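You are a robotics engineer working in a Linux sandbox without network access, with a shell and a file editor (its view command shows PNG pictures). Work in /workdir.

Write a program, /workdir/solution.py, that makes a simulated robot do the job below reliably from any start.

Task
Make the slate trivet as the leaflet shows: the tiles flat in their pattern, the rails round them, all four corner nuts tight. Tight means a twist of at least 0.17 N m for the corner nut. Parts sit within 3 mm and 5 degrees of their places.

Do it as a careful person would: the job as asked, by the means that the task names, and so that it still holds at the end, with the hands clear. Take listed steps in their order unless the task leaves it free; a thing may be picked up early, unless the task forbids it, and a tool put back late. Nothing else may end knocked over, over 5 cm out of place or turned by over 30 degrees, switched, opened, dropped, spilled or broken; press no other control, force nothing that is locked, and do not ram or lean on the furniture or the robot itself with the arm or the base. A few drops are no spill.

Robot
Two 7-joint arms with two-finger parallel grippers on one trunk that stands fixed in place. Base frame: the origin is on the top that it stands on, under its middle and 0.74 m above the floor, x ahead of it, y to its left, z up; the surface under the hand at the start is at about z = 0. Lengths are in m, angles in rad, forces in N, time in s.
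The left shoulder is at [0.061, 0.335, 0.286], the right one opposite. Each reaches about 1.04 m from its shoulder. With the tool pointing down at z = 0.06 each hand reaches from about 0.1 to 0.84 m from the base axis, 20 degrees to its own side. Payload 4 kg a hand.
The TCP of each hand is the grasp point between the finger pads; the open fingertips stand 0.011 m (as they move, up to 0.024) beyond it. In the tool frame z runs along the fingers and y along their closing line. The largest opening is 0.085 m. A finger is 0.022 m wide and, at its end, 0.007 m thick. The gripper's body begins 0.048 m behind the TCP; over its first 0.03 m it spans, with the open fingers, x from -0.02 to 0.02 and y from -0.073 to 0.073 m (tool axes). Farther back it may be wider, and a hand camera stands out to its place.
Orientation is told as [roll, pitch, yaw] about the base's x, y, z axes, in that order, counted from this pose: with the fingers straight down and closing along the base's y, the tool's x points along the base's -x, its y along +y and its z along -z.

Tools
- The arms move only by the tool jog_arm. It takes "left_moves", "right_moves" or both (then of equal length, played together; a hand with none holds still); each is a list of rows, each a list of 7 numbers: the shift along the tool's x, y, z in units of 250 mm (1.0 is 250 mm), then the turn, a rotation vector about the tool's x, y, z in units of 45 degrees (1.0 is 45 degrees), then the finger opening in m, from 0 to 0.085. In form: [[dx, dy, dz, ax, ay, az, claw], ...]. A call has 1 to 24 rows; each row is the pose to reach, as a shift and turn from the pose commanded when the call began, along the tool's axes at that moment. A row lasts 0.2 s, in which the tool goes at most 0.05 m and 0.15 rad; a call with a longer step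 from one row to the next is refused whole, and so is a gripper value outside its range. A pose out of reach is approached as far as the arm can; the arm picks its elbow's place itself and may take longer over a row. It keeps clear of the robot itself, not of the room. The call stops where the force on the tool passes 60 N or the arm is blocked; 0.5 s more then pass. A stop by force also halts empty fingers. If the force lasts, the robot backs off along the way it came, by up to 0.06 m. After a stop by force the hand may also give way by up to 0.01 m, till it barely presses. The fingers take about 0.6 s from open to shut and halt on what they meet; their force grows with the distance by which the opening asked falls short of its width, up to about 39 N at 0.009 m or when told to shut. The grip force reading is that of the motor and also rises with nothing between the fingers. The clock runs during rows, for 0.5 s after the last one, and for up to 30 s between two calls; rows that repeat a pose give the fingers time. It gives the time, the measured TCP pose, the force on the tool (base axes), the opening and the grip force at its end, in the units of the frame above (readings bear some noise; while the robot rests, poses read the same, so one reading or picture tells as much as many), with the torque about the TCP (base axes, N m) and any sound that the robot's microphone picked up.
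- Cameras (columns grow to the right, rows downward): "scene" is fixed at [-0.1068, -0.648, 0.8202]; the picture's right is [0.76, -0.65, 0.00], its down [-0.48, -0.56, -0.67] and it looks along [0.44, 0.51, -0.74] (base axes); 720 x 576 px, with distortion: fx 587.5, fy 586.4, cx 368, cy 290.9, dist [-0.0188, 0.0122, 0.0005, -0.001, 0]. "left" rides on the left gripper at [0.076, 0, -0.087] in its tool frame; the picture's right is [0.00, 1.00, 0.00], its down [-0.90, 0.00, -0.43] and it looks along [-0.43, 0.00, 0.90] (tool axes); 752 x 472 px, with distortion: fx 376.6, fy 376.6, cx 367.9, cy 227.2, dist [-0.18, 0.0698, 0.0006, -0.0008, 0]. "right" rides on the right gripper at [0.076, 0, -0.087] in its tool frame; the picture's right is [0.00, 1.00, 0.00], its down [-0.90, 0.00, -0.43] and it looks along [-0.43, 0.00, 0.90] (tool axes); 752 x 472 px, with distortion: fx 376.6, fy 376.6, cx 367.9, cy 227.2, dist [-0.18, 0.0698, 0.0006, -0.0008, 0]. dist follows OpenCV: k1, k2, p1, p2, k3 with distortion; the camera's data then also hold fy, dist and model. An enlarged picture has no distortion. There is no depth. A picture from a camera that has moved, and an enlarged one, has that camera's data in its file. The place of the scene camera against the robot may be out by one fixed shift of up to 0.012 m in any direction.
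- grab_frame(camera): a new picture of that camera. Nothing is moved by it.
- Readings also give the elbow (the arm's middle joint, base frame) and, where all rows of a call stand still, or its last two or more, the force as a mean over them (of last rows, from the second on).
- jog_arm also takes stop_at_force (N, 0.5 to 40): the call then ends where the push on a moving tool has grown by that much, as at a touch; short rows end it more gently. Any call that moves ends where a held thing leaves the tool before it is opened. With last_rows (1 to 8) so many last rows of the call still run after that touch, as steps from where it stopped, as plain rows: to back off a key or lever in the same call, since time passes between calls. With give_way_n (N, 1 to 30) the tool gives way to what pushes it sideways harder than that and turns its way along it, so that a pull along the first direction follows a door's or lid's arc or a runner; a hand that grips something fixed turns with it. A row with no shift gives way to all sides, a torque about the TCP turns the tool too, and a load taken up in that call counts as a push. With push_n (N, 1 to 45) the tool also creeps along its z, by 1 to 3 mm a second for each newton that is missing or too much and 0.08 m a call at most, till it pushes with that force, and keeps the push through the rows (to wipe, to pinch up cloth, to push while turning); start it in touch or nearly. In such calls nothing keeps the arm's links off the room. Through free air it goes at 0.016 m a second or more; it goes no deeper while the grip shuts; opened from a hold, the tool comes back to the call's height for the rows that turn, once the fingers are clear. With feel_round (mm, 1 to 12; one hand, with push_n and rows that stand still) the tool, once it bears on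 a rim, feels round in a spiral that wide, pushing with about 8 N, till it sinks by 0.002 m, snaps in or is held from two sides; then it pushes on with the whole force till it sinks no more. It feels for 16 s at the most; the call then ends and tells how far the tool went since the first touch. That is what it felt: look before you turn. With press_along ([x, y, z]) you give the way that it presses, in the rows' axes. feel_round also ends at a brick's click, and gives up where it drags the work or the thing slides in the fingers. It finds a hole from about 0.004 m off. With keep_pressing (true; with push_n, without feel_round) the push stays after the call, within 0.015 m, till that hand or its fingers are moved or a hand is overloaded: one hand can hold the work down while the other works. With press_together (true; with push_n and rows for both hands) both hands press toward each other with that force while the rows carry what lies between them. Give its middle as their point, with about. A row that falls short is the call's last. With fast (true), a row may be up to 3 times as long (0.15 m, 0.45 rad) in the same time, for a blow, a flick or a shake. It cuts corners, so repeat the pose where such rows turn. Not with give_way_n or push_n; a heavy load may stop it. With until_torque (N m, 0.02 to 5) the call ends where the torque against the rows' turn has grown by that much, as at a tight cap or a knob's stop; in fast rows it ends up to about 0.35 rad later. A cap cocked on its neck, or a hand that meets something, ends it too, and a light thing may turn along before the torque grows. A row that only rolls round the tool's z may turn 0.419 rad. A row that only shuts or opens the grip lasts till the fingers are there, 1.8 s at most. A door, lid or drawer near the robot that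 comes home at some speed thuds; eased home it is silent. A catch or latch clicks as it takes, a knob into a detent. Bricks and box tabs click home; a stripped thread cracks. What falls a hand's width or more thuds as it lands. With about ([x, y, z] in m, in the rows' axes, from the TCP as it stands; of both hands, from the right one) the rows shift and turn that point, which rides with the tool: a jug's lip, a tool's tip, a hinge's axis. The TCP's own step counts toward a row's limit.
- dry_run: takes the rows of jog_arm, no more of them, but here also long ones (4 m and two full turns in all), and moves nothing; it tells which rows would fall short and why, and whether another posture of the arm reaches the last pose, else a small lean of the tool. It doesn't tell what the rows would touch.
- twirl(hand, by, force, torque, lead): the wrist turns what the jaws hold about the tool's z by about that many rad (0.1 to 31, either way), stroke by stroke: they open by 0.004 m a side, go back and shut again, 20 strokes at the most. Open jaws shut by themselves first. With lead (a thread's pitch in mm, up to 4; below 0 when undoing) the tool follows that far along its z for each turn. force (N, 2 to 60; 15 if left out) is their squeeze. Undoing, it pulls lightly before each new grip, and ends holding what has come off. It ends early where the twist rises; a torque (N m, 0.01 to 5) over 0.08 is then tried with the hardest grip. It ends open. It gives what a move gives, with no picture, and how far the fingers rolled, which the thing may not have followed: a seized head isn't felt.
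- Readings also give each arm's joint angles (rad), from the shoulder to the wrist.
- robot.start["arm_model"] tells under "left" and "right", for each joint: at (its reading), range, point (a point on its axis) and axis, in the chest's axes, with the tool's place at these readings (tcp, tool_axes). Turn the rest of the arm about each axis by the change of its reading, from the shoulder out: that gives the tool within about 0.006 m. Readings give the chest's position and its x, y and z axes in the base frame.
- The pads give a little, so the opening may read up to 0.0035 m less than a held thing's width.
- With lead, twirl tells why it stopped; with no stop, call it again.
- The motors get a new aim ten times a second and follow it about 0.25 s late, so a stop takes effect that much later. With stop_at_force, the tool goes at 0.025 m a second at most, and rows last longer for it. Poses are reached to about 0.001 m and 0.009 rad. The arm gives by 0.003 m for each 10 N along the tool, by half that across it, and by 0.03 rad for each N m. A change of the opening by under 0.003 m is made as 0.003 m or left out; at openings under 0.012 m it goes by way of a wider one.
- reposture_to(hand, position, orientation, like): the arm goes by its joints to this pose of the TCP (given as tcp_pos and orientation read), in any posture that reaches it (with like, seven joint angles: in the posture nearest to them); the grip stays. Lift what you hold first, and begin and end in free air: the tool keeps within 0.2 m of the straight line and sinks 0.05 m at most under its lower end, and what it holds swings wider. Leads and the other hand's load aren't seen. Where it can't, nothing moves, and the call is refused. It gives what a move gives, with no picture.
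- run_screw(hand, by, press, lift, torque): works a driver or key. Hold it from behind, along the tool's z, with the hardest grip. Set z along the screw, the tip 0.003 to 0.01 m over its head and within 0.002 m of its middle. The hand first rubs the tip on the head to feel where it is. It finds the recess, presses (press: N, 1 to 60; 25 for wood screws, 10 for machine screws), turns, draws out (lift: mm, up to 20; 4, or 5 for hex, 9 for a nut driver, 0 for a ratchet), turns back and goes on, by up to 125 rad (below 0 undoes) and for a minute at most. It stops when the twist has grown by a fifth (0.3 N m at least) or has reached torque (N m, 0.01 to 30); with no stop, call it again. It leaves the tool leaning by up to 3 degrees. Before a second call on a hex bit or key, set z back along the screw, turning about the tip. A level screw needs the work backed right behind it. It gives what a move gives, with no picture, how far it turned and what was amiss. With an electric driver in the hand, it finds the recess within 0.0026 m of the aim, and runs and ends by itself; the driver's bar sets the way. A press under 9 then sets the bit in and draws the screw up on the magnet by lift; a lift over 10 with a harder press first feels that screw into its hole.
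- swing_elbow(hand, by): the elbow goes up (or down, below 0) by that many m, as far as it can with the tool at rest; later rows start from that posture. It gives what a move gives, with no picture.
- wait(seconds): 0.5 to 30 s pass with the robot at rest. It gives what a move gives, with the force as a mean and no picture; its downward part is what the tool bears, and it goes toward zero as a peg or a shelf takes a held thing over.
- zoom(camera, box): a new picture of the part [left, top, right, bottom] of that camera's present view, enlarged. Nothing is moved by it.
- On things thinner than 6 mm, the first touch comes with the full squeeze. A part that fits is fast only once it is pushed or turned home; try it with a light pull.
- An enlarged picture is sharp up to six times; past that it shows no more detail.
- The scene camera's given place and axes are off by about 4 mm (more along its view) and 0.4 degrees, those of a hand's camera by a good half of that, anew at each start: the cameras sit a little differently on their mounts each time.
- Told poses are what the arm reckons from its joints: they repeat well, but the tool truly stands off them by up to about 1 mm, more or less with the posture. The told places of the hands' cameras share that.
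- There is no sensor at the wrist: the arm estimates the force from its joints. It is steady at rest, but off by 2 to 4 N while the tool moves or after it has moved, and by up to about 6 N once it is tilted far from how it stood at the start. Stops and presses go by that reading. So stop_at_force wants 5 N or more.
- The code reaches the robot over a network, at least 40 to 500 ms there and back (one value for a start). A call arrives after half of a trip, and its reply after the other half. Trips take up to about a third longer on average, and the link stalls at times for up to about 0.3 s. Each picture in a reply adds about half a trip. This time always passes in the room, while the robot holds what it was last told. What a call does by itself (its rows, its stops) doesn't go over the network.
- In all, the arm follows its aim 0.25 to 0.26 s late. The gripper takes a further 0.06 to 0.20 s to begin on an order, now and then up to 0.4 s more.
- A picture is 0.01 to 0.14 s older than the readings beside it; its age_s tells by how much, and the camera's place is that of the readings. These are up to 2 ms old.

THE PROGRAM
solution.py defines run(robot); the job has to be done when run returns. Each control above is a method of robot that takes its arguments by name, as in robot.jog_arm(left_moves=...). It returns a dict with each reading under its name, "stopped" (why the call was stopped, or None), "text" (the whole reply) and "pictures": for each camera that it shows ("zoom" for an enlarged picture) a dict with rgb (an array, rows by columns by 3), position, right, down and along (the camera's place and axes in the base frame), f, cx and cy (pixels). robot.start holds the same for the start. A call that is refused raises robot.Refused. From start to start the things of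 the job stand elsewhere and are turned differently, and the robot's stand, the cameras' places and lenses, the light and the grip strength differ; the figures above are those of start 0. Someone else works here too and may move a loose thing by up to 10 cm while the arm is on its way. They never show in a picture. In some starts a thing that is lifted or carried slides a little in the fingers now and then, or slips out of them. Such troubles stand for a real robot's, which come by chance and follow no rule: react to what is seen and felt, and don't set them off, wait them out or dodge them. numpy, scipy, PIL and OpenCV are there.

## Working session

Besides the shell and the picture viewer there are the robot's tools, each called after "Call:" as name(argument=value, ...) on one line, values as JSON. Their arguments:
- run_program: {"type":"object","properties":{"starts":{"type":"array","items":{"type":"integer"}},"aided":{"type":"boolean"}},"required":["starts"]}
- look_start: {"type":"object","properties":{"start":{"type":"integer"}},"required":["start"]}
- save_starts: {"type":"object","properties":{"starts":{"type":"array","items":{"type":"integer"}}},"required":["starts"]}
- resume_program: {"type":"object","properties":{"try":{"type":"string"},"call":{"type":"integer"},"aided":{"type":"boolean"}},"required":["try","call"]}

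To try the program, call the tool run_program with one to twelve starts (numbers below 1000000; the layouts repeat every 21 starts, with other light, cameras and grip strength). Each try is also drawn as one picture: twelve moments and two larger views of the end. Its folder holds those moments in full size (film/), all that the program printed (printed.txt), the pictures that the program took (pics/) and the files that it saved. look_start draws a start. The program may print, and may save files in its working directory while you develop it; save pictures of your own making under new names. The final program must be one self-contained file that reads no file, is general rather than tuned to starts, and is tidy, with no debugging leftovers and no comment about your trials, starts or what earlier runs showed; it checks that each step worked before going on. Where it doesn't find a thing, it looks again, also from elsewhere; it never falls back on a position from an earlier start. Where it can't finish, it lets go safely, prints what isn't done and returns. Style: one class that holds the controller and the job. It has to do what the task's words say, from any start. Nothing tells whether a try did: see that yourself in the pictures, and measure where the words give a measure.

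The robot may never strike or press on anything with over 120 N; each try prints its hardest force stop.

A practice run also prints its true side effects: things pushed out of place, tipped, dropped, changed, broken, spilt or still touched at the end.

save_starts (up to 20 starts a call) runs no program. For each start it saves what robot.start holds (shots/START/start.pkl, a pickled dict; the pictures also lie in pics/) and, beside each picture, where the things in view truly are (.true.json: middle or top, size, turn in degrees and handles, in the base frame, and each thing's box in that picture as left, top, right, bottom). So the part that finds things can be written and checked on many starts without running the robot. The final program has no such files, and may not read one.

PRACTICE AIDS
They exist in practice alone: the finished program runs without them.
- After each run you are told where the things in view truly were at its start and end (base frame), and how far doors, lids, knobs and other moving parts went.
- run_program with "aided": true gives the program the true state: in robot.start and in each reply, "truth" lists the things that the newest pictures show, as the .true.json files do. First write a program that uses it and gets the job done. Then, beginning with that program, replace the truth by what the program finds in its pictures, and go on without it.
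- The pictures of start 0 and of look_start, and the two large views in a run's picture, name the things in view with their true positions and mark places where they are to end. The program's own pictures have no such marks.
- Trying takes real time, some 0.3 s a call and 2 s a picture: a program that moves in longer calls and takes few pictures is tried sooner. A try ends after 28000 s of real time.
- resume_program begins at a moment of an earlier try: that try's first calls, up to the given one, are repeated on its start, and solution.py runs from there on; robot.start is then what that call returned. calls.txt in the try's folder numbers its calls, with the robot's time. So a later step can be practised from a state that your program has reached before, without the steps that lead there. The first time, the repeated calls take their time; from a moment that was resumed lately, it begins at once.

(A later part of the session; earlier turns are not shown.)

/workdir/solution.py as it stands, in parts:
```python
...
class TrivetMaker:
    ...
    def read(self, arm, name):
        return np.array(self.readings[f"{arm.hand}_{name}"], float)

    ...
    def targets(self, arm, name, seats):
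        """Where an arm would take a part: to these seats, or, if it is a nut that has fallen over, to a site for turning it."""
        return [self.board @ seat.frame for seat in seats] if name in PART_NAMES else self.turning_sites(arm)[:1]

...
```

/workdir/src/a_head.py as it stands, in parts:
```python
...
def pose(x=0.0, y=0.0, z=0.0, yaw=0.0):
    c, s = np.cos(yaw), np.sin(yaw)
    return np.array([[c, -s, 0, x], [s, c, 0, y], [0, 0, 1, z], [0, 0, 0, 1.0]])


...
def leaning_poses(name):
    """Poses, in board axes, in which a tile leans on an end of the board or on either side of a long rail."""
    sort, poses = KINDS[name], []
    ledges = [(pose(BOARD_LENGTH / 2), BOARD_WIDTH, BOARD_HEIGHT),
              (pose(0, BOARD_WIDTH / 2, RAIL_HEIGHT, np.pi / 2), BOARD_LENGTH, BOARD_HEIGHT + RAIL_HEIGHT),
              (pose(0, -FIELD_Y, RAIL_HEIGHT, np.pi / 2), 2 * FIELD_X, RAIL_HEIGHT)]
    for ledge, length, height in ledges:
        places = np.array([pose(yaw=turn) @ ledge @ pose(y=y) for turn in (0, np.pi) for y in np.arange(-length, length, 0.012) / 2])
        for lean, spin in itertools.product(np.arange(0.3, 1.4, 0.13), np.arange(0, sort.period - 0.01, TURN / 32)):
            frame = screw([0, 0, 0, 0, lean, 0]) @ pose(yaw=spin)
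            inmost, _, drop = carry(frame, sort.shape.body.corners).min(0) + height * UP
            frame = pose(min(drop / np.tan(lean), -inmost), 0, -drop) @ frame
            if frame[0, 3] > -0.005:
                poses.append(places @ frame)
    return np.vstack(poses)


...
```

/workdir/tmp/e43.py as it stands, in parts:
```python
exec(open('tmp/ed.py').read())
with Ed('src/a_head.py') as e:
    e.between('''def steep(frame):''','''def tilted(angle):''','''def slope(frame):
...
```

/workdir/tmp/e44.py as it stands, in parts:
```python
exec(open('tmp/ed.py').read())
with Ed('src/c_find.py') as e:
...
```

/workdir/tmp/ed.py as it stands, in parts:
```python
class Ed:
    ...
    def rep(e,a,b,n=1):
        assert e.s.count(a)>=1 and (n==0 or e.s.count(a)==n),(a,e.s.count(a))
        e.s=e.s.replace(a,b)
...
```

```bash
cd /workdir && export OMP_NUM_THREADS=1 OPENBLAS_NUM_THREADS=1 && python - <<'P'
exec(open('tmp/ed.py').read())
with Ed('src/a_head.py') as e:
    e.rep("""        places = np.array([pose(yaw=turn) @ ledge @ pose(y=y) for turn in (0, np.pi) for y in np.arange(-length, length, 0.012) / 2])
""","""        along = np.arange(-length / 2, length / 2, 0.006)
        places = np.array([pose(yaw=turn) @ ledge @ pose(y=y) for turn in (0, np.pi) for y in along])
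""")
P
./build.sh; awk 'length>132 {print FILENAME": "FNR": "length}' solution.py
python - <<'P'
import ast,re,collections
src=open('/workdir/solution.py').read()
t=ast.parse(src)
names=collections.Counter(re.findall(r'[A-Za-z_][A-Za-z_0-9]*',src))
defs=[]
for n in ast.walk(t):
    if isinstance(n,(ast.FunctionDef,ast.ClassDef)): defs.append(n.name)
    if isinstance(n,(ast.Import,ast.ImportFrom)):
        defs+= [a.asname or a.name for a in n.names]
for n in t.body:
    if isinstance(n,ast.Assign):
        for x in ast.walk(n.targets[0]):
            if isinstance(x,ast.Name): defs.append(x.id)
print('unused globals',[d for d in defs if names[d]<2])
for f in ast.walk(t):
    if isinstance(f,ast.FunctionDef):
        st={x.id for x in ast.walk(f) if isinstance(x,ast.Name) and isinstance(x.ctx,ast.Store)}|{a.arg for a in f.args.args}
        ld={x.id for x in ast.walk(f) if isinstance(x,ast.Name) and isinstance(x.ctx,ast.Load)}
        u=[s for s in st-ld if s not in('_','self')]
        if u: print(f.name,u)
print([n.name for n in t.body if isinstance(n,ast.ClassDef)])
P
grep -n '#' solution.py | head -80; cat tmp/mm.sh
```

```text
2467 solution.py
unused globals ['__init__', 'SIDEWAYS']
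['TrivetMaker']
18:# The kit (m). Board axes: x along its length, origin in the middle of its top.
31:# The robot (m, rad).
40:# ---------------------------------------------------------------- poses
107:# ---------------------------------------------------------------- shapes
315:# A rail is held so that the camera looks down on the hole at one end.
335:# A nut that has fallen may lie in any of these ways, a quarter turn apart; each with the height of its head's middle.
337:# A tile that has fallen may stand on a side: for each kind, the sides of its outline that differ.
457:# ---------------------------------------------------------------- pictures
459:# Tones are the logs of brightness, of red over blue and of red over green.
549:    # Beside a neighbour a top edge is all that shows of the outline; a taller neighbour's shadow may lie over it.
654:    # The two edges of a narrow joint between tiles blur into one, which lies a little outside.
656:    # A long part matches along its sides wherever it slides, so the least supported direction caps the share.
671:# ---------------------------------------------------------------- finding things
673:# Lowest and highest tones of each thing against the bare table.
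715:    # The lamps differ in colour, so the cast is taken out place by place: first roughly, then finely.
822:            # Bottom edges may be lost in a shadow, and glare may wash out the colour of wood and brass.
963:# ---------------------------------------------------------------- the arms
964:#
965:# A station tells a tool's pose as its arm sees it: bearing and distance of the wrist from the shoulder, height of
966:# the TCP, roll (0 with the camera on the far side), lean outward and lean sideways.
1163:# ---------------------------------------------------------------- the controller and the job
1193:    # ------------------------------------------------------------ controls
1288:    # ------------------------------------------------------------ getting about
1425:    # ------------------------------------------------------------ looking
1555:        # Its patch of colour tells little of how a nut on its rim is turned.
1602:                # A stretch of a long rail looks like a short one.
1656:    # ------------------------------------------------------------ getting to know the place
1735:    # ------------------------------------------------------------ planning
1889:    # ------------------------------------------------------------ handling parts
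1943:        # A rail matches along its sides wherever it has slid to.
2112:            # The short rails need the room that the play on the studs gives.
2235:        # A rail that has been felt to lie flat on the board so near its seat is on both its studs.
2328:            # A weak grip slips before the firm torque is reached; the snug one then confirms that the nut stands.
2341:    # ------------------------------------------------------------ the job
cd /workdir
python tmp/mock.py 0 1 2 3 4 5 6 7 8 9 > tmp/m0.txt 2>&1 &
python tmp/mock.py 10 11 12 13 14 15 16 17 18 19 > tmp/m1.txt 2>&1; wait; cat tmp/m0.txt tmp/m1.txt | cut -c1-170 | grep -v "is finished"
```

```bash
cd /workdir && export OMP_NUM_THREADS=1 OPENBLAS_NUM_THREADS=1 && time bash tmp/mm.sh 2>&1 | tail -30
```

```text
  973.7 s  costly pick nut [0.2158 0.1961] 39 right [ 1.28  0.55  0.03  0.08 -0.    0.  ] relay False
 1205.8 s  relay nut
== start 11.0: clock 1436 cpu 27 calls 437 pics 99 repost 7 drags 14 minroom (-0.008, 6, -0.008)
  961.2 s  relay nut
 1199.3 s  relay nut
== start 12.0: clock 1427 cpu 26 calls 436 pics 99 repost 5 drags 14 minroom (0.013, 114, 0.013)
  325.0 s  relay beige tile
  457.2 s  pre-drag grey tile [0.065 0.228] by [ 0.096 -0.12   0.   ]
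== start 13.0: clock 1438 cpu 15 calls 445 pics 98 repost 8 drags 14 minroom (0.005, 484, 0.06)
  140.0 s  relay orange tile
== start 14.0: clock 1356 cpu 12 calls 418 pics 94 repost 2 drags 13 minroom (0.011, 84, 0.011)
  211.9 s  pre-drag green tile [ 0.147 -0.324] by [-0.016  0.104  0.   ]
  314.5 s  costly pick beige tile [ 0.9351 -0.0055] 31 left [-0.27  0.69  0.02 -0.37  0.84 -0.33] relay True
  330.2 s  relay beige tile
  385.1 s  pre-drag beige tile [ 0.7366 -0.2656] by [0.024 0.    0.   ]
  518.2 s  pre-drag grey tile [ 0.85  -0.106] by [-0.12  -0.064  0.   ]
 1271.7 s  relay nut
== start 15.0: clock 1517 cpu 26 calls 469 pics 104 repost 7 drags 17 minroom (-0.002, 299, -0.002)
  192.0 s  costly pick green tile [0.02  0.117] 36 right [ 1.66  0.45  0.02  0.09 -0.    0.  ] relay False
  942.3 s  relay nut
 1187.2 s  relay nut
== start 16.0: clock 1421 cpu 23 calls 437 pics 99 repost 7 drags 14 minroom (0.013, 0, 0.013)
  323.5 s  relay beige tile
== start 17.0: clock 1400 cpu 13 calls 426 pics 96 repost 6 drags 13 minroom (0.013, 134, 0.013)
  316.5 s  costly pick beige tile [0.1246 0.1403] 37 right [ 1.44  0.47  0.02 -1.7  -0.    0.  ] relay False
  439.5 s  pre-drag grey tile [ 0.067 -0.163] by [0.112 0.104 0.   ]
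  520.6 s  relay short rail
== start 18.0: clock 1432 cpu 14 calls 438 pics 101 repost 6 drags 14 minroom (-0.012, 0, -0.012)
  403.3 s  relay grey tile
== start 19.0: clock 1377 cpu 12 calls 422 pics 96 repost 3 drags 13 minroom (0.011, 403, 0.011)
real	3m29.520s
user	6m11.437s
sys	0m21.625s
```

```bash
cd /workdir && grep -n SIDEWAYS solution.py; cat tmp/m0.txt tmp/m1.txt | grep -c "is finished"; cp solution.py tmp/solution_044.py; rm -rf src_bak_044; cp -r src src_bak_044; tail -5 solution.py
```

```text
968:BEARING, REACH, HEIGHT, ROLL, OUTWARD, SIDEWAYS = range(6)
20
        self.say(f"not done: {', '.join(undone)}" if undone else "the trivet is finished")


def run(robot):
    TrivetMaker(robot).work()
```

Call:
run_program(starts=[127,128,129,130,131,132,135,136,137,138,139,140])

```text
start 127: the program ran to its end; ended at 1806 s after 696 calls; force stops 0; side effects: none; picture: runs/044_start127/film.png
truly, at the start (base frame, m): trivet board middle [0.445, -0.001, 0.025], turned -93.0 degrees; long rail middle [0.132, -0.043, 0.008], turned 107.0 degrees; short rail middle [0.458, 0.197, 0.008], turned 4.0 degrees; long rail middle [0.251, -0.008, 0.008], turned -103.0 degrees; short rail middle [0.44, -0.193, 0.008], turned 2.0 degrees; orange square tile middle [0.566, 0.316, 0.006], turned 34.0 degrees; orange square tile middle [0.574, -0.269, 0.006], turned 38.0 degrees; green square tile middle [0.208, -0.466, 0.006], turned 180.0 degrees; green square tile middle [0.68, 0.398, 0.006], turned -173.0 degrees; beige corner tile middle [0.391, 0.307, 0.006], turned -93.0 degrees; beige corner tile middle [0.408, -0.263, 0.006], turned -100.0 degrees; beige corner tile middle [0.528, -0.388, 0.006], turned 157.0 degrees; beige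 corner tile middle [0.271, 0.343, 0.006], turned -114.0 degrees; black end tile middle [0.171, -0.318, 0.006], turned -11.0 degrees; grey end tile middle [0.206, 0.229, 0.006], turned -155.0 degrees; grey end tile middle [0.459, 0.511, 0.006], turned -56.0 degrees
truly, at the end (base frame, m): trivet board middle [0.445, -0.001, 0.025], turned -93.0 degrees; long rail middle [0.529, -0.006, 0.028], turned 87.0 degrees; short rail middle [0.451, 0.124, 0.028], turned -3.0 degrees; long rail middle [0.362, 0.003, 0.028], turned -93.0 degrees; short rail middle [0.44, -0.127, 0.028], turned -3.0 degrees; orange square tile middle [0.481, -0.003, 0.026], turned -48.0 degrees; orange square tile middle [0.411, 0.0, 0.026], turned 42.0 degrees; green square tile middle [0.444, -0.036, 0.026], turned 132.0 degrees; green square tile middle [0.447, 0.034, 0.026], turned 132.0 degrees; beige corner tile middle [0.41, 0.037, 0.026], turned -93.0 degrees; beige corner tile middle [0.407, -0.037, 0.026], turned -3.0 degrees; beige corner tile middle [0.484, 0.034, 0.026], turned 177.0 degrees; beige corner tile middle [0.481, -0.041, 0.026], turned 87.0 degrees; black end tile middle [0.477, -0.093, 0.026], turned -93.0 degrees; grey end tile middle [0.407, -0.089, 0.026], turned -93.0 degrees; grey end tile middle [0.484, 0.087, 0.026], turned -93.0 degrees
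  140.3 s  long rail laid, 2.4 mm and 0.3 degrees off
  178.8 s  long rail laid, 1.5 mm and 0.1 degrees off
  213.8 s  orange tile laid, 0.7 mm and 0.1 degrees off
  269.3 s  orange tile laid, 0.7 mm and 0.0 degrees off
  303.4 s  green tile laid, 0.4 mm and 0.1 degrees off
  340.8 s  green tile laid, 0.6 mm and 0.1 degrees off
  374.8 s  beige tile laid, 0.3 mm and 0.2 degrees off
  413.6 s  beige tile laid, 0.5 mm and 0.2 degrees off
  470.3 s  beige tile laid, 0.6 mm and 0.2 degrees off
  521.5 s  beige tile laid, 1.1 mm and 0.3 degrees off
  565.5 s  black tile laid, 0.5 mm and 0.2 degrees off
  623.7 s  black tile laid, 0.4 mm and 0.0 degrees off
  661.3 s  grey tile laid, 1.1 mm and 0.6 degrees off
  698.2 s  grey tile laid, 0.7 mm and 0.2 degrees off
  740.2 s  short rail laid, 1.2 mm and 0.0 degrees off
  770.3 s  short rail laid, 0.6 mm and 0.7 degrees off
  787.4 s  nut laid, 0.8 mm and 0.0 degrees off
 1046.7 s  nut tight
 1069.6 s  nut laid, 0.4 mm and 0.0 degrees off
 1302.5 s  nut tight
 1325.9 s  nut laid, 0.4 mm and 0.0 degrees off
 1538.8 s  nut tight
 1583.0 s  nut laid, 0.6 mm and 0.0 degrees off
 1796.7 s  nut tight
 1806.0 s  the trivet is finished

start 128: the program ran to its end; ended at 1831 s after 706 calls; force stops 0; side effects: none; picture: runs/044_start128/film.png
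truly, at the start (base frame, m): trivet board middle [0.403, 0.01, 0.025], turned -93.0 degrees; long rail middle [0.094, 0.025, 0.008], turned 90.0 degrees; short rail middle [0.384, 0.183, 0.008], turned -1.0 degrees; long rail middle [0.258, -0.018, 0.008], turned -89.0 degrees; short rail middle [0.39, -0.189, 0.008], turned -5.0 degrees; orange square tile middle [0.463, 0.288, 0.006], turned 147.0 degrees; orange square tile middle [0.309, -0.426, 0.006], turned 29.0 degrees; green square tile middle [0.423, -0.367, 0.006], turned 71.0 degrees; green square tile middle [0.166, 0.035, 0.006], turned -100.0 degrees; beige corner tile middle [0.302, 0.264, 0.006], turned -152.0 degrees; beige corner tile middle [0.603, -0.388, 0.006], turned 117.0 degrees; beige corner tile middle [0.369, -0.269, 0.006], turned 80.0 degrees; beige corner tile middle [0.332, 0.37, 0.006], turned -103.0 degrees; black end tile middle [0.029, -0.131, 0.006], turned 20.0 degrees; grey end tile middle [0.201, 0.183, 0.006], turned -88.0 degrees; grey end tile middle [0.225, 0.419, 0.006], turned 90.0 degrees
truly, at the end (base frame, m): trivet board middle [0.402, 0.009, 0.025], turned -93.0 degrees; long rail middle [0.486, 0.006, 0.028], turned 87.0 degrees; short rail middle [0.409, 0.134, 0.028], turned -3.0 degrees; long rail middle [0.319, 0.013, 0.028], turned -93.0 degrees; short rail middle [0.396, -0.115, 0.028], turned -3.0 degrees; orange square tile middle [0.368, 0.011, 0.026], turned 132.0 degrees; orange square tile middle [0.437, 0.008, 0.026], turned 42.0 degrees; green square tile middle [0.4, -0.026, 0.026], turned 132.0 degrees; green square tile middle [0.404, 0.043, 0.026], turned -138.0 degrees; beige corner tile middle [0.364, -0.026, 0.026], turned -3.0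 degrees; beige corner tile middle [0.442, 0.045, 0.026], turned 177.0 degrees; beige corner tile middle [0.438, -0.029, 0.026], turned 87.0 degrees; beige corner tile middle [0.367, 0.048, 0.026], turned -93.0 degrees; black end tile middle [0.372, 0.101, 0.026], turned 87.0 degrees; grey end tile middle [0.363, -0.079, 0.026], turned -93.0 degrees; grey end tile middle [0.443, 0.097, 0.026], turned 87.0 degrees
  130.1 s  long rail laid, 1.4 mm and 0.1 degrees off
  168.6 s  long rail laid, 0.9 mm and 0.0 degrees off
  202.1 s  orange tile laid, 0.9 mm and 0.3 degrees off
  242.5 s  orange tile laid, 0.7 mm and 0.0 degrees off
  272.0 s  green tile laid, 0.8 mm and 0.3 degrees off
  304.1 s  green tile laid, 0.7 mm and 0.1 degrees off
  335.0 s  beige tile laid, 0.6 mm and 0.3 degrees off
  372.3 s  beige tile laid, 1.1 mm and 0.1 degrees off
  408.6 s  beige tile laid, 0.4 mm and 0.3 degrees off
  453.1 s  beige tile laid, 0.2 mm and 0.0 degrees off
  494.5 s  black tile laid, 0.7 mm and 0.1 degrees off
  558.8 s  black tile laid, 1.1 mm and 0.0 degrees off
  594.4 s  grey tile laid, 0.9 mm and 0.0 degrees off
  629.6 s  grey tile laid, 0.5 mm and 0.2 degrees off
  661.5 s  short rail laid, 0.7 mm and 0.4 degrees off
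  690.0 s  short rail laid, 0.5 mm and 0.0 degrees off
  715.4 s  nut laid, 0.5 mm and 0.0 degrees off
  933.6 s  nut tight
  987.8 s  nut laid, 0.8 mm and 0.0 degrees off
 1204.0 s  nut tight
 1259.2 s  nut laid, 0.8 mm and 0.0 degrees off
 1479.2 s  nut tight
 1500.6 s  the nut slipped out of the right hand
 1595.5 s  nut laid, 0.8 mm and 0.0 degrees off
 1818.5 s  nut tight
 1822.0 s  the black tile needs a closer look
 1825.1 s  black tile laid, 1.0 mm and 0.1 degrees off
 1830.4 s  the trivet is finished

start 129: the program ran to its end; ended at 1643 s after 668 calls; force stops 0; side effects: none; picture: runs/044_start129/film.png
truly, at the start (base frame, m): trivet board middle [0.437, 0.022, 0.025], turned -90.0 degrees; long rail middle [0.177, 0.003, 0.008], turned -91.0 degrees; short rail middle [0.451, 0.224, 0.008], turned 9.0 degrees; long rail middle [0.26, -0.078, 0.008], turned -96.0 degrees; short rail middle [0.642, -0.383, 0.008], turned 107.0 degrees; orange square tile middle [0.15, 0.288, 0.006], turned 77.0 degrees; orange square tile middle [0.367, -0.479, 0.006], turned 168.0 degrees; green square tile middle [0.236, -0.37, 0.006], turned 99.0 degrees; green square tile middle [0.494, 0.343, 0.006], turned -86.0 degrees; beige corner tile middle [0.638, 0.271, 0.006], turned -89.0 degrees; beige corner tile middle [0.361, -0.235, 0.006], turned -161.0 degrees; beige corner tile middle [0.457, -0.269, 0.006], turned -102.0 degrees; beige corner tile middle [0.409, 0.502, 0.006], turned 164.0 degrees; black end tile middle [0.135, -0.217, 0.006], turned 112.0 degrees; grey end tile middle [0.271, 0.212, 0.006], turned -38.0 degrees; grey end tile middle [0.35, 0.363, 0.006], turned 174.0 degrees
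truly, at the end (base frame, m): trivet board middle [0.437, 0.022, 0.025], turned -90.0 degrees; long rail middle [0.521, 0.022, 0.028], turned -90.0 degrees; short rail middle [0.437, 0.148, 0.028], turned 0.0 degrees; long rail middle [0.354, 0.022, 0.028], turned -90.0 degrees; short rail middle [0.438, -0.103, 0.028], turned -180.0 degrees; orange square tile middle [0.403, 0.022, 0.026], turned 45.0 degrees; orange square tile middle [0.472, 0.022, 0.026], turned -45.0 degrees; green square tile middle [0.437, -0.013, 0.026], turned 135.0 degrees; green square tile middle [0.437, 0.057, 0.026], turned -135.0 degrees; beige corner tile middle [0.4, -0.015, 0.026], turned 0.0 degrees; beige corner tile middle [0.475, 0.059, 0.026], turned 180.0 degrees; beige corner tile middle [0.4, 0.059, 0.026], turned -90.0 degrees; beige corner tile middle [0.475, -0.016, 0.026], turned 90.0 degrees; black end tile middle [0.402, 0.113, 0.026], turned 90.0 degrees; grey end tile middle [0.472, 0.112, 0.026], turned -90.0 degrees; grey end tile middle [0.403, -0.068, 0.026], turned 90.0 degrees
  127.3 s  long rail laid, 0.9 mm and 0.0 degrees off
  159.2 s  long rail laid, 1.0 mm and 0.0 degrees off
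  189.2 s  orange tile laid, 0.2 mm and 0.2 degrees off
  251.1 s  orange tile laid, 0.5 mm and 0.1 degrees off
  276.4 s  green tile laid, 0.5 mm and 0.1 degrees off
  309.3 s  green tile laid, 0.3 mm and 0.1 degrees off
  339.9 s  beige tile laid, 0.5 mm and 0.3 degrees off
  374.6 s  beige tile laid, 1.0 mm and 0.2 degrees off
  410.0 s  beige tile laid, 0.2 mm and 0.1 degrees off
  448.4 s  beige tile laid, 0.1 mm and 0.1 degrees off
  486.1 s  black tile laid, 0.2 mm and 0.3 degrees off
  527.8 s  black tile laid, 0.3 mm and 0.3 degrees off
  558.0 s  grey tile laid, 0.9 mm and 0.0 degrees off
  594.8 s  grey tile laid, 0.9 mm and 0.2 degrees off
  625.6 s  short rail laid, 1.2 mm and 0.2 degrees off
  654.9 s  short rail laid, 0.4 mm and 0.3 degrees off
  670.5 s  nut laid, 0.4 mm and 0.0 degrees off
  881.7 s  nut tight
  906.1 s  nut laid, 0.3 mm and 0.0 degrees off
 1116.6 s  nut tight
 1157.9 s  nut laid, 1.1 mm and 0.0 degrees off
 1369.1 s  nut tight
 1410.5 s  nut laid, 0.6 mm and 0.0 degrees off
 1633.9 s  nut tight
 1642.7 s  the trivet is finished

start 130: the program ran to its end; ended at 1628 s after 676 calls; force stops 0; side effects: none; picture: runs/044_start130/film.png
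truly, at the start (base frame, m): trivet board middle [0.419, -0.197, 0.025], turned -92.0 degrees; long rail middle [0.188, -0.136, 0.008], turned -91.0 degrees; short rail middle [0.359, 0.138, 0.008], turned -101.0 degrees; long rail middle [0.282, -0.29, 0.008], turned -93.0 degrees; short rail middle [0.423, -0.384, 0.008], turned 10.0 degrees; orange square tile middle [0.228, 0.11, 0.006], turned -154.0 degrees; orange square tile middle [0.362, -0.663, 0.006], turned -41.0 degrees; green square tile middle [0.364, -0.526, 0.006], turned 39.0 degrees; beige corner tile middle [0.595, 0.282, 0.006], turned 18.0 degrees; beige corner tile middle [0.246, -0.631, 0.006], turned 44.0 degrees; beige corner tile middle [0.47, -0.514, 0.006], turned 43.0 degrees; beige corner tile middle [0.397, 0.313, 0.006], turned 5.0 degrees; black end tile middle [0.152, -0.422, 0.006], turned 28.0 degrees; grey end tile middle [0.468, 0.032, 0.006], turned -108.0 degrees; grey end tile middle [0.694, 0.086, 0.006], turned 112.0 degrees; black end tile middle [0.542, -0.703, 0.006], turned 19.0 degrees
truly, at the end (base frame, m): trivet board middle [0.418, -0.197, 0.025], turned -92.0 degrees; long rail middle [0.335, -0.193, 0.028], turned -92.0 degrees; short rail middle [0.424, -0.072, 0.028], turned 177.0 degrees; long rail middle [0.502, -0.201, 0.028], turned -92.0 degrees; short rail middle [0.414, -0.322, 0.028], turned -3.0 degrees; orange square tile middle [0.383, -0.196, 0.026], turned -137.0 degrees; orange square tile middle [0.454, -0.199, 0.026], turned 133.0 degrees; green square tile middle [0.417, -0.232, 0.026], turned 43.0 degrees; green square tile middle [0.42, -0.162, 0.026], turned -47.0 degrees; beige corner tile middle [0.458, -0.162, 0.026], turned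 178.0 degrees; beige corner tile middle [0.38, -0.232, 0.026], turned -2.0 degrees; beige corner tile middle [0.455, -0.236, 0.026], turned 88.0 degrees; beige corner tile middle [0.383, -0.158, 0.026], turned -92.0 degrees; black end tile middle [0.387, -0.106, 0.026], turned 88.0 degrees; grey end tile middle [0.457, -0.109, 0.026], turned -92.0 degrees; grey end tile middle [0.38, -0.286, 0.026], turned 88.0 degrees
  118.9 s  long rail laid, 1.1 mm and 0.4 degrees off
  147.4 s  long rail laid, 0.9 mm and 0.0 degrees off
  177.2 s  orange tile laid, 0.7 mm and 0.2 degrees off
  206.8 s  orange tile laid, 0.5 mm and 0.2 degrees off
  236.5 s  green tile laid, 0.5 mm and 0.2 degrees off
  261.9 s  green tile laid, 0.1 mm and 0.5 degrees off
  287.2 s  beige tile laid, 0.5 mm and 0.2 degrees off
  316.8 s  beige tile laid, 1.1 mm and 0.4 degrees off
  353.5 s  beige tile laid, 0.2 mm and 0.1 degrees off
  387.0 s  beige tile laid, 0.4 mm and 0.0 degrees off
  425.4 s  black tile laid, 0.6 mm and 0.2 degrees off
  470.2 s  black tile laid, 1.3 mm and 0.1 degrees off
  496.7 s  grey tile laid, 0.5 mm and 0.0 degrees off
  572.9 s  grey tile laid, 0.2 mm and 0.1 degrees off
  599.3 s  short rail laid, 0.0 mm and 0.1 degrees off
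  631.9 s  short rail laid, 1.4 mm and 0.4 degrees off
  651.1 s  nut laid, 0.8 mm and 0.0 degrees off
  875.0 s  nut tight
  901.9 s  nut laid, 0.6 mm and 0.0 degrees off
 1105.6 s  nut tight
 1144.6 s  nut laid, 0.6 mm and 0.0 degrees off
 1365.0 s  nut tight
 1409.7 s  nut laid, 0.4 mm and 0.0 degrees off
 1617.9 s  nut tight
 1620.4 s  the black tile needs a closer look
 1623.3 s  black tile laid, 0.6 mm and 0.3 degrees off
 1627.9 s  the trivet is finished

start 131: the program ran to its end; ended at 1794 s after 786 calls; force stops 0; side effects: none; picture: runs/044_start131/film.png
truly, at the start (base frame, m): trivet board middle [0.49, -0.049, 0.025], turned 174.0 degrees; long rail middle [0.541, 0.229, 0.008], turned -8.0 degrees; short rail middle [0.999, -0.02, 0.008], turned 97.0 degrees; long rail middle [0.577, 0.139, 0.008], turned -5.0 degrees; short rail middle [0.273, -0.06, 0.008], turned -80.0 degrees; orange square tile middle [0.931, -0.168, 0.006], turned -172.0 degrees; orange square tile middle [0.155, -0.097, 0.006], turned 174.0 degrees; green square tile middle [0.286, 0.23, 0.006], turned 118.0 degrees; green square tile middle [0.699, 0.051, 0.006], turned 174.0 degrees; beige corner tile middle [0.695, -0.115, 0.006], turned -113.0 degrees; beige corner tile middle [0.152, 0.07, 0.006], turned 18.0 degrees; beige corner tile middle [0.038, 0.108, 0.006], turned 42.0 degrees; beige corner tile middle [0.768, 0.309, 0.006], turned 10.0 degrees; black end tile middle [0.25, 0.142, 0.006], turned -137.0 degrees; grey end tile middle [0.772, 0.097, 0.006], turned -163.0 degrees; grey end tile middle [0.836, -0.061, 0.006], turned -32.0 degrees
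truly, at the end (base frame, m): trivet board middle [0.488, -0.051, 0.025], turned 174.0 degrees; long rail middle [0.48, -0.134, 0.028], turned -6.0 degrees; short rail middle [0.612, -0.063, 0.028], turned 84.0 degrees; long rail middle [0.497, 0.032, 0.028], turned -6.0 degrees; short rail middle [0.363, -0.038, 0.028], turned -96.0 degrees; orange square tile middle [0.484, -0.085, 0.026], turned -141.0 degrees; orange square tile middle [0.491, -0.017, 0.026], turned 129.0 degrees; green square tile middle [0.453, -0.047, 0.026], turned 129.0 degrees; green square tile middle [0.522, -0.054, 0.026], turned 129.0 degrees; beige corner tile middle [0.447, -0.084, 0.026], turned -6.0 degrees; beige corner tile middle [0.52, -0.092, 0.026], turned 84.0 degrees; beige corner tile middle [0.529, -0.018, 0.026], turned 174.0 degrees; beige corner tile middle [0.454, -0.01, 0.026], turned -96.0 degrees; black end tile middle [0.395, -0.075, 0.026], turned 174.0 degrees; grey end tile middle [0.572, -0.095, 0.026], turned 174.0 degrees; grey end tile middle [0.402, -0.007, 0.026], turned -6.0 degrees
  120.7 s  long rail laid, 1.0 mm and 0.1 degrees off
  149.0 s  long rail laid, 1.6 mm and 0.0 degrees off
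  169.7 s  orange tile laid, 0.8 mm and 0.1 degrees off
  216.8 s  orange tile laid, 0.8 mm and 0.1 degrees off
  239.7 s  green tile laid, 0.3 mm and 0.0 degrees off
  269.9 s  green tile laid, 0.1 mm and 0.3 degrees off
  306.2 s  beige tile laid, 0.3 mm and 0.5 degrees off
  336.5 s  beige tile laid, 1.0 mm and 0.1 degrees off
  355.4 s  the fingers did not close on the beige tile as they should
  389.4 s  beige tile laid, 0.6 mm and 0.0 degrees off
  429.4 s  the beige tile slipped out of the right hand
  496.7 s  beige tile laid, 0.8 mm and 0.1 degrees off
  529.2 s  black tile laid, 0.4 mm and 0.1 degrees off
  581.5 s  black tile laid, 0.8 mm and 0.2 degrees off
  615.6 s  grey tile laid, 0.9 mm and 0.2 degrees off
  647.7 s  grey tile laid, 0.6 mm and 0.2 degrees off
  672.3 s  short rail laid, 3.3 mm and 0.3 degrees off
  674.7 s  the black tile needs a closer look
  682.9 s  black tile laid, 1.4 mm and 0.4 degrees off
  684.8 s  the black tile needs a closer look
  687.2 s  black tile laid, 1.3 mm and 0.6 degrees off
  688.9 s  the black tile needs a closer look
  706.4 s  black tile laid, 1.7 mm and 0.5 degrees off
  792.4 s  short rail laid, 3.1 mm and 0.2 degrees off
  811.9 s  nut laid, 0.6 mm and 0.0 degrees off
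 1017.4 s  nut tight
 1046.1 s  nut laid, 0.4 mm and 0.0 degrees off
 1265.1 s  nut tight
 1310.9 s  nut laid, 0.5 mm and 0.0 degrees off
 1516.1 s  nut tight
 1549.9 s  the nut slipped out of the left hand
 1568.1 s  nut laid, 0.5 mm and 0.0 degrees off
 1789.9 s  nut tight
 1794.3 s  the trivet is finished

start 132: the program ran to its end; ended at 2234 s after 779 calls; force stops 0; side effects: none; picture: runs/044_start132/film.png
truly, at the start (base frame, m): trivet board middle [0.447, 0.022, 0.025], turned -91.0 degrees; long rail middle [0.193, 0.029, 0.008], turned -99.0 degrees; short rail middle [0.412, 0.221, 0.008], turned 14.0 degrees; long rail middle [0.297, 0.012, 0.008], turned -92.0 degrees; short rail middle [0.449, -0.179, 0.008], turned -16.0 degrees; orange square tile middle [0.547, 0.435, 0.006], turned -114.0 degrees; green square tile middle [0.413, -0.339, 0.006], turned -45.0 degrees; green square tile middle [0.267, 0.235, 0.006], turned -169.0 degrees; beige corner tile middle [0.564, 0.297, 0.006], turned -161.0 degrees; beige corner tile middle [0.274, -0.24, 0.006], turned 175.0 degrees; beige corner tile middle [0.659, -0.292, 0.006], turned 68.0 degrees; beige corner tile middle [0.33, 0.5, 0.006], turned -31.0 degrees; black end tile middle [0.162, -0.191, 0.006], turned -41.0 degrees; grey end tile middle [0.177, 0.23, 0.006], turned 20.0 degrees; grey end tile middle [0.348, 0.374, 0.006], turned -85.0 degrees; black end tile middle [0.41, -0.437, 0.006], turned 156.0 degrees
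truly, at the end (base frame, m): trivet board middle [0.447, 0.021, 0.025], turned -92.0 degrees; long rail middle [0.53, 0.018, 0.028], turned -92.0 degrees; short rail middle [0.451, 0.146, 0.028], turned -2.0 degrees; long rail middle [0.364, 0.023, 0.028], turned -92.0 degrees; short rail middle [0.443, -0.104, 0.028], turned -2.0 degrees; orange square tile middle [0.482, 0.02, 0.026], turned -136.0 degrees; orange square tile middle [0.412, 0.022, 0.026], turned 43.0 degrees; green square tile middle [0.446, -0.014, 0.026], turned 44.0 degrees; green square tile middle [0.448, 0.056, 0.026], turned -137.0 degrees; beige corner tile middle [0.486, 0.058, 0.026], turned 178.0 degrees; beige corner tile middle [0.408, -0.014, 0.026], turned -2.0 degrees; beige corner tile middle [0.484, -0.017, 0.026], turned 88.0 degrees; beige corner tile middle [0.41, 0.059, 0.026], turned -92.0 degrees; black end tile middle [0.415, 0.113, 0.026], turned -92.0 degrees; grey end tile middle [0.41, -0.067, 0.026], turned 88.0 degrees; grey end tile middle [0.484, 0.11, 0.026], turned -92.0 degrees
  116.6 s  long rail laid, 0.3 mm and 0.2 degrees off
  139.5 s  long rail laid, 0.9 mm and 0.1 degrees off
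  162.1 s  orange tile laid, 0.5 mm and 0.5 degrees off
  191.1 s  orange tile laid, 0.5 mm and 0.1 degrees off
  221.4 s  green tile laid, 0.4 mm and 0.2 degrees off
  253.9 s  green tile laid, 0.4 mm and 0.2 degrees off
  283.1 s  beige tile laid, 0.6 mm and 0.0 degrees off
  306.8 s  beige tile laid, 0.6 mm and 0.0 degrees off
  334.8 s  beige tile laid, 1.2 mm and 0.3 degrees off
  364.3 s  beige tile laid, 0.8 mm and 0.4 degrees off
  416.5 s  black tile laid, 1.4 mm and 0.1 degrees off
  472.5 s  black tile laid, 1.8 mm and 0.2 degrees off
  498.8 s  grey tile laid, 0.5 mm and 0.3 degrees off
  532.1 s  grey tile laid, 0.8 mm and 0.4 degrees off
  561.8 s  short rail laid, 1.1 mm and 0.0 degrees off
  563.7 s  the black tile needs a closer look
  565.8 s  black tile laid, 1.5 mm and 0.1 degrees off
  567.5 s  the black tile needs a closer look
  575.5 s  black tile laid, 1.0 mm and 0.0 degrees off
  599.5 s  short rail laid, 0.5 mm and 0.6 degrees off
  615.1 s  nut laid, 0.5 mm and 0.0 degrees off
  819.7 s  nut tight
  835.8 s  nut laid, 0.3 mm and 0.0 degrees off
 1287.8 s  the nut isn't tight yet (0.9 mm above the rail)
 1466.0 s  nut tight
 1483.2 s  nut laid, 0.7 mm and 0.0 degrees off
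 1873.6 s  nut tight
 1893.6 s  nut laid, 0.6 mm and 0.0 degrees off
 2218.3 s  nut tight
 2220.4 s  the black tile needs a closer look
 2227.9 s  black tile laid, 1.1 mm and 0.3 degrees off
 2234.3 s  the trivet is finished

start 135: the program ran to its end; ended at 1640 s after 758 calls; force stops 0; side effects: none; picture: runs/044_start135/film.png
truly, at the start (base frame, m): trivet board middle [0.455, 0.008, 0.025], turned -91.0 degrees; long rail middle [0.19, -0.02, 0.008], turned -86.0 degrees; short rail middle [0.452, 0.22, 0.008], turned 17.0 degrees; long rail middle [0.267, 0.021, 0.008], turned -85.0 degrees; short rail middle [0.406, -0.201, 0.008], turned -5.0 degrees; orange square tile middle [0.409, 0.315, 0.006], turned -112.0 degrees; orange square tile middle [0.094, -0.161, 0.006], turned -153.0 degrees; green square tile middle [0.272, 0.498, 0.006], turned -64.0 degrees; beige corner tile middle [0.605, 0.366, 0.006], turned 109.0 degrees; beige corner tile middle [0.185, -0.416, 0.006], turned 108.0 degrees; beige corner tile middle [0.426, -0.344, 0.006], turned 169.0 degrees; beige corner tile middle [0.459, 0.411, 0.006], turned 143.0 degrees; black end tile middle [0.396, -0.47, 0.006], turned 36.0 degrees; grey end tile middle [0.268, 0.223, 0.006], turned 31.0 degrees; grey end tile middle [0.271, 0.331, 0.006], turned -132.0 degrees; black end tile middle [0.643, -0.316, 0.006], turned 113.0 degrees
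truly, at the end (base frame, m): trivet board middle [0.454, 0.01, 0.025], turned -92.0 degrees; long rail middle [0.538, 0.007, 0.028], turned -92.0 degrees; short rail middle [0.457, 0.134, 0.028], turned -2.0 degrees; long rail middle [0.37, 0.012, 0.028], turned -92.0 degrees; short rail middle [0.451, -0.115, 0.028], turned -2.0 degrees; orange square tile middle [0.489, 0.008, 0.026], turned -137.0 degrees; orange square tile middle [0.419, 0.01, 0.026], turned 133.0 degrees; green square tile middle [0.453, -0.025, 0.026], turned -47.0 degrees; green square tile middle [0.455, 0.044, 0.026], turned -47.0 degrees; beige corner tile middle [0.415, -0.026, 0.026], turned -1.0 degrees; beige corner tile middle [0.418, 0.047, 0.026], turned -92.0 degrees; beige corner tile middle [0.492, 0.045, 0.026], turned 178.0 degrees; beige corner tile middle [0.491, -0.029, 0.026], turned 88.0 degrees; black end tile middle [0.422, 0.101, 0.026], turned 88.0 degrees; grey end tile middle [0.417, -0.079, 0.026], turned 88.0 degrees; grey end tile middle [0.492, 0.097, 0.026], turned -92.0 degrees
  135.8 s  the long rail stopped 13 mm above its place
  163.9 s  the long rail stopped 13 mm above its place
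  182.2 s  the long rail stopped 12 mm above its place
  208.8 s  the long rail stopped 24 mm above its place
  210.7 s  there is no place to put the long rail down
  250.4 s  long rail laid, 0.8 mm and 0.1 degrees off
  273.1 s  long rail laid, 1.1 mm and 0.1 degrees off
  297.1 s  orange tile laid, 1.0 mm and 0.2 degrees off
  328.0 s  orange tile laid, 0.7 mm and 0.1 degrees off
  352.2 s  green tile laid, 0.7 mm and 0.0 degrees off
  381.9 s  green tile laid, 0.6 mm and 0.1 degrees off
  404.8 s  beige tile laid, 0.7 mm and 0.0 degrees off
  430.7 s  beige tile laid, 0.9 mm and 0.2 degrees off
  468.9 s  beige tile laid, 0.4 mm and 0.1 degrees off
  520.8 s  beige tile laid, 0.6 mm and 0.1 degrees off
  552.3 s  black tile laid, 0.3 mm and 0.3 degrees off
  585.4 s  black tile laid, 1.1 mm and 0.3 degrees off
  618.9 s  grey tile laid, 0.8 mm and 0.1 degrees off
  647.5 s  grey tile laid, 1.3 mm and 0.1 degrees off
  671.6 s  short rail laid, 0.7 mm and 0.2 degrees off
  691.9 s  short rail laid, 1.1 mm and 0.3 degrees off
  708.0 s  nut laid, 0.5 mm and 0.0 degrees off
  908.1 s  nut tight
  931.9 s  nut laid, 0.7 mm and 0.0 degrees off
 1137.5 s  nut tight
 1180.7 s  nut laid, 0.2 mm and 0.0 degrees off
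 1389.8 s  nut tight
 1434.5 s  nut laid, 0.7 mm and 0.0 degrees off
 1635.3 s  nut tight
 1639.6 s  the trivet is finished

start 136: the program ran to its end; ended at 1459 s after 658 calls; force stops 0; side effects: none; picture: runs/044_start136/film.png
truly, at the start (base frame, m): trivet board middle [0.412, 0.011, 0.025], turned -92.0 degrees; long rail middle [0.186, 0.025, 0.008], turned -101.0 degrees; short rail middle [0.462, 0.196, 0.008], turned 5.0 degrees; long rail middle [0.281, -0.011, 0.008], turned -89.0 degrees; short rail middle [0.473, -0.171, 0.008], turned -7.0 degrees; orange square tile middle [0.265, -0.198, 0.006], turned 13.0 degrees; green square tile middle [0.295, -0.412, 0.006], turned -147.0 degrees; green square tile middle [0.364, 0.278, 0.006], turned -42.0 degrees; beige corner tile middle [0.452, 0.293, 0.006], turned -89.0 degrees; beige corner tile middle [0.173, -0.291, 0.006], turned -118.0 degrees; beige corner tile middle [0.46, -0.275, 0.006], turned -97.0 degrees; beige corner tile middle [0.487, 0.432, 0.006], turned 49.0 degrees; black end tile middle [0.312, -0.31, 0.006], turned 115.0 degrees; grey end tile middle [0.17, 0.384, 0.006], turned 140.0 degrees; grey end tile middle [0.614, 0.277, 0.006], turned -163.0 degrees; black end tile middle [0.568, -0.311, 0.006], turned -1.0 degrees
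truly, at the end (base frame, m): trivet board middle [0.412, 0.011, 0.025], turned -92.0 degrees; long rail middle [0.495, 0.009, 0.028], turned -92.0 degrees; short rail middle [0.417, 0.136, 0.028], turned -2.0 degrees; long rail middle [0.328, 0.014, 0.028], turned -92.0 degrees; short rail middle [0.407, -0.115, 0.028], turned -2.0 degrees; orange square tile middle [0.447, 0.009, 0.026], turned 43.0 degrees; orange square tile middle [0.377, 0.012, 0.026], turned 43.0 degrees; green square tile middle [0.41, -0.024, 0.026], turned -137.0 degrees; green square tile middle [0.413, 0.046, 0.026], turned -47.0 degrees; beige corner tile middle [0.377, 0.05, 0.026], turned -92.0 degrees; beige corner tile middle [0.45, 0.046, 0.026], turned 178.0 degrees; beige corner tile middle [0.372, -0.026, 0.026], turned -2.0 degrees; beige corner tile middle [0.448, -0.028, 0.026], turned 89.0 degrees; black end tile middle [0.38, 0.102, 0.026], turned 88.0 degrees; grey end tile middle [0.45, 0.1, 0.026], turned 88.0 degrees; grey end tile middle [0.374, -0.078, 0.026], turned 88.0 degrees
  118.1 s  long rail laid, 0.7 mm and 0.1 degrees off
  145.8 s  long rail laid, 1.5 mm and 0.0 degrees off
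  172.9 s  orange tile laid, 0.3 mm and 0.1 degrees off
  200.7 s  orange tile laid, 0.9 mm and 0.1 degrees off
  226.6 s  green tile laid, 0.9 mm and 0.3 degrees off
  257.0 s  green tile laid, 0.4 mm and 0.2 degrees off
  279.7 s  beige tile laid, 1.0 mm and 0.2 degrees off
  288.1 s  the fingers did not close on the beige tile as they should
  323.4 s  beige tile laid, 0.2 mm and 0.1 degrees off
  351.7 s  beige tile laid, 0.5 mm and 0.4 degrees off
  379.4 s  beige tile laid, 0.8 mm and 0.2 degrees off
  410.5 s  black tile laid, 0.4 mm and 0.2 degrees off
  445.5 s  black tile laid, 0.7 mm and 0.1 degrees off
  478.3 s  grey tile laid, 0.7 mm and 0.1 degrees off
  511.4 s  grey tile laid, 0.3 mm and 0.1 degrees off
  534.5 s  short rail laid, 0.8 mm and 0.1 degrees off
  536.2 s  the black tile needs a closer look
  538.1 s  black tile laid, 1.5 mm and 0.2 degrees off
  557.6 s  short rail laid, 1.3 mm and 0.2 degrees off
  570.8 s  nut laid, 0.3 mm and 0.0 degrees off
  772.0 s  nut tight
  789.4 s  nut laid, 0.4 mm and 0.0 degrees off
  994.0 s  nut tight
 1012.9 s  nut laid, 0.4 mm and 0.0 degrees off
 1211.7 s  nut tight
 1245.5 s  nut laid, 0.2 mm and 0.0 degrees off
 1444.8 s  nut tight
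 1446.6 s  the black tile needs a closer look
 1449.0 s  black tile laid, 1.4 mm and 0.1 degrees off
 1450.8 s  the black tile needs a closer look
 1453.2 s  black tile laid, 1.5 mm and 0.0 degrees off
 1459.1 s  the trivet is finished

start 137: the program ran to its end; ended at 1595 s after 722 calls; force stops 0; side effects: none; picture: runs/044_start137/film.png
truly, at the start (base frame, m): trivet board middle [0.436, -0.131, 0.025], turned -42.0 degrees; long rail middle [0.244, -0.32, 0.008], turned -46.0 degrees; short rail middle [0.316, 0.0, 0.008], turned 45.0 degrees; long rail middle [0.346, -0.241, 0.008], turned -47.0 degrees; short rail middle [0.583, -0.261, 0.008], turned 35.0 degrees; orange square tile middle [0.008, -0.111, 0.006], turned -10.0 degrees; orange square tile middle [0.569, -0.456, 0.006], turned 170.0 degrees; green square tile middle [0.466, -0.466, 0.006], turned -59.0 degrees; green square tile middle [0.138, 0.185, 0.006], turned -101.0 degrees; beige corner tile middle [0.26, 0.088, 0.006], turned -69.0 degrees; beige corner tile middle [0.659, -0.566, 0.006], turned 87.0 degrees; beige corner tile middle [0.649, -0.34, 0.006], turned 31.0 degrees; beige corner tile middle [0.297, 0.317, 0.006], turned -16.0 degrees; black end tile middle [0.435, -0.568, 0.006], turned 129.0 degrees; grey end tile middle [0.151, -0.049, 0.006], turned 43.0 degrees; grey end tile middle [0.43, 0.245, 0.006], turned -118.0 degrees
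truly, at the end (base frame, m): trivet board middle [0.436, -0.131, 0.025], turned -42.0 degrees; long rail middle [0.492, -0.069, 0.028], turned -42.0 degrees; short rail middle [0.343, -0.048, 0.028], turned 48.0 degrees; long rail middle [0.38, -0.193, 0.028], turned -42.0 degrees; short rail middle [0.547, -0.227, 0.013], turned 48.0 degrees; orange square tile middle [0.46, -0.105, 0.026], turned -87.0 degrees; orange square tile middle [0.413, -0.156, 0.026], turned -177.0 degrees; green square tile middle [0.462, -0.154, 0.026], turned 3.0 degrees; green square tile middle [0.41, -0.107, 0.026], turned -87.0 degrees; beige corner tile middle [0.383, -0.133, 0.026], turned -42.0 degrees; beige corner tile middle [0.489, -0.127, 0.026], turned 138.0 degrees; beige corner tile middle [0.439, -0.183, 0.026], turned 48.0 degrees; beige corner tile middle [0.433, -0.079, 0.026], turned -132.0 degrees; black end tile middle [0.527, -0.165, 0.026], turned 138.0 degrees; grey end tile middle [0.393, -0.044, 0.026], turned 138.0 degrees; grey end tile middle [0.479, -0.217, 0.026], turned 138.0 degrees
  146.9 s  long rail laid, 1.5 mm and 0.4 degrees off
  172.3 s  long rail laid, 1.6 mm and 0.3 degrees off
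  206.1 s  orange tile laid, 0.5 mm and 0.4 degrees off
  257.1 s  orange tile laid, 0.8 mm and 0.1 degrees off
  279.6 s  green tile laid, 0.3 mm and 0.0 degrees off
  309.7 s  green tile laid, 0.1 mm and 0.4 degrees off
  331.9 s  beige tile laid, 0.6 mm and 0.1 degrees off
  363.1 s  beige tile laid, 0.4 mm and 0.2 degrees off
  392.1 s  beige tile laid, 0.1 mm and 0.4 degrees off
  428.3 s  beige tile laid, 0.3 mm and 0.1 degrees off
  465.2 s  black tile laid, 0.5 mm and 0.1 degrees off
  516.8 s  black tile laid, 0.7 mm and 0.1 degrees off
  556.1 s  grey tile laid, 0.5 mm and 0.4 degrees off
  590.3 s  grey tile laid, 1.1 mm and 0.1 degrees off
  602.5 s  the short rail slipped out of the right hand
  629.9 s  the short rail is hemmed in
  637.5 s  the short rail is hemmed in
  643.0 s  short rail laid, 1.2 mm and 0.2 degrees off
  672.5 s  short rail laid, 0.4 mm and 0.5 degrees off
  691.9 s  nut laid, 0.5 mm and 0.0 degrees off
  894.7 s  nut tight
  912.2 s  nut laid, 0.8 mm and 0.0 degrees off
 1113.0 s  nut tight
 1138.3 s  nut laid, 0.2 mm and 0.0 degrees off
 1344.5 s  nut tight
 1380.5 s  nut laid, 0.4 mm and 0.0 degrees off
 1588.7 s  nut tight
 1595.5 s  the trivet is finished

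start 138: the program ran to its end; ended at 2010 s after 972 calls; force stops 0; side effects: none; picture: runs/044_start138/film.png
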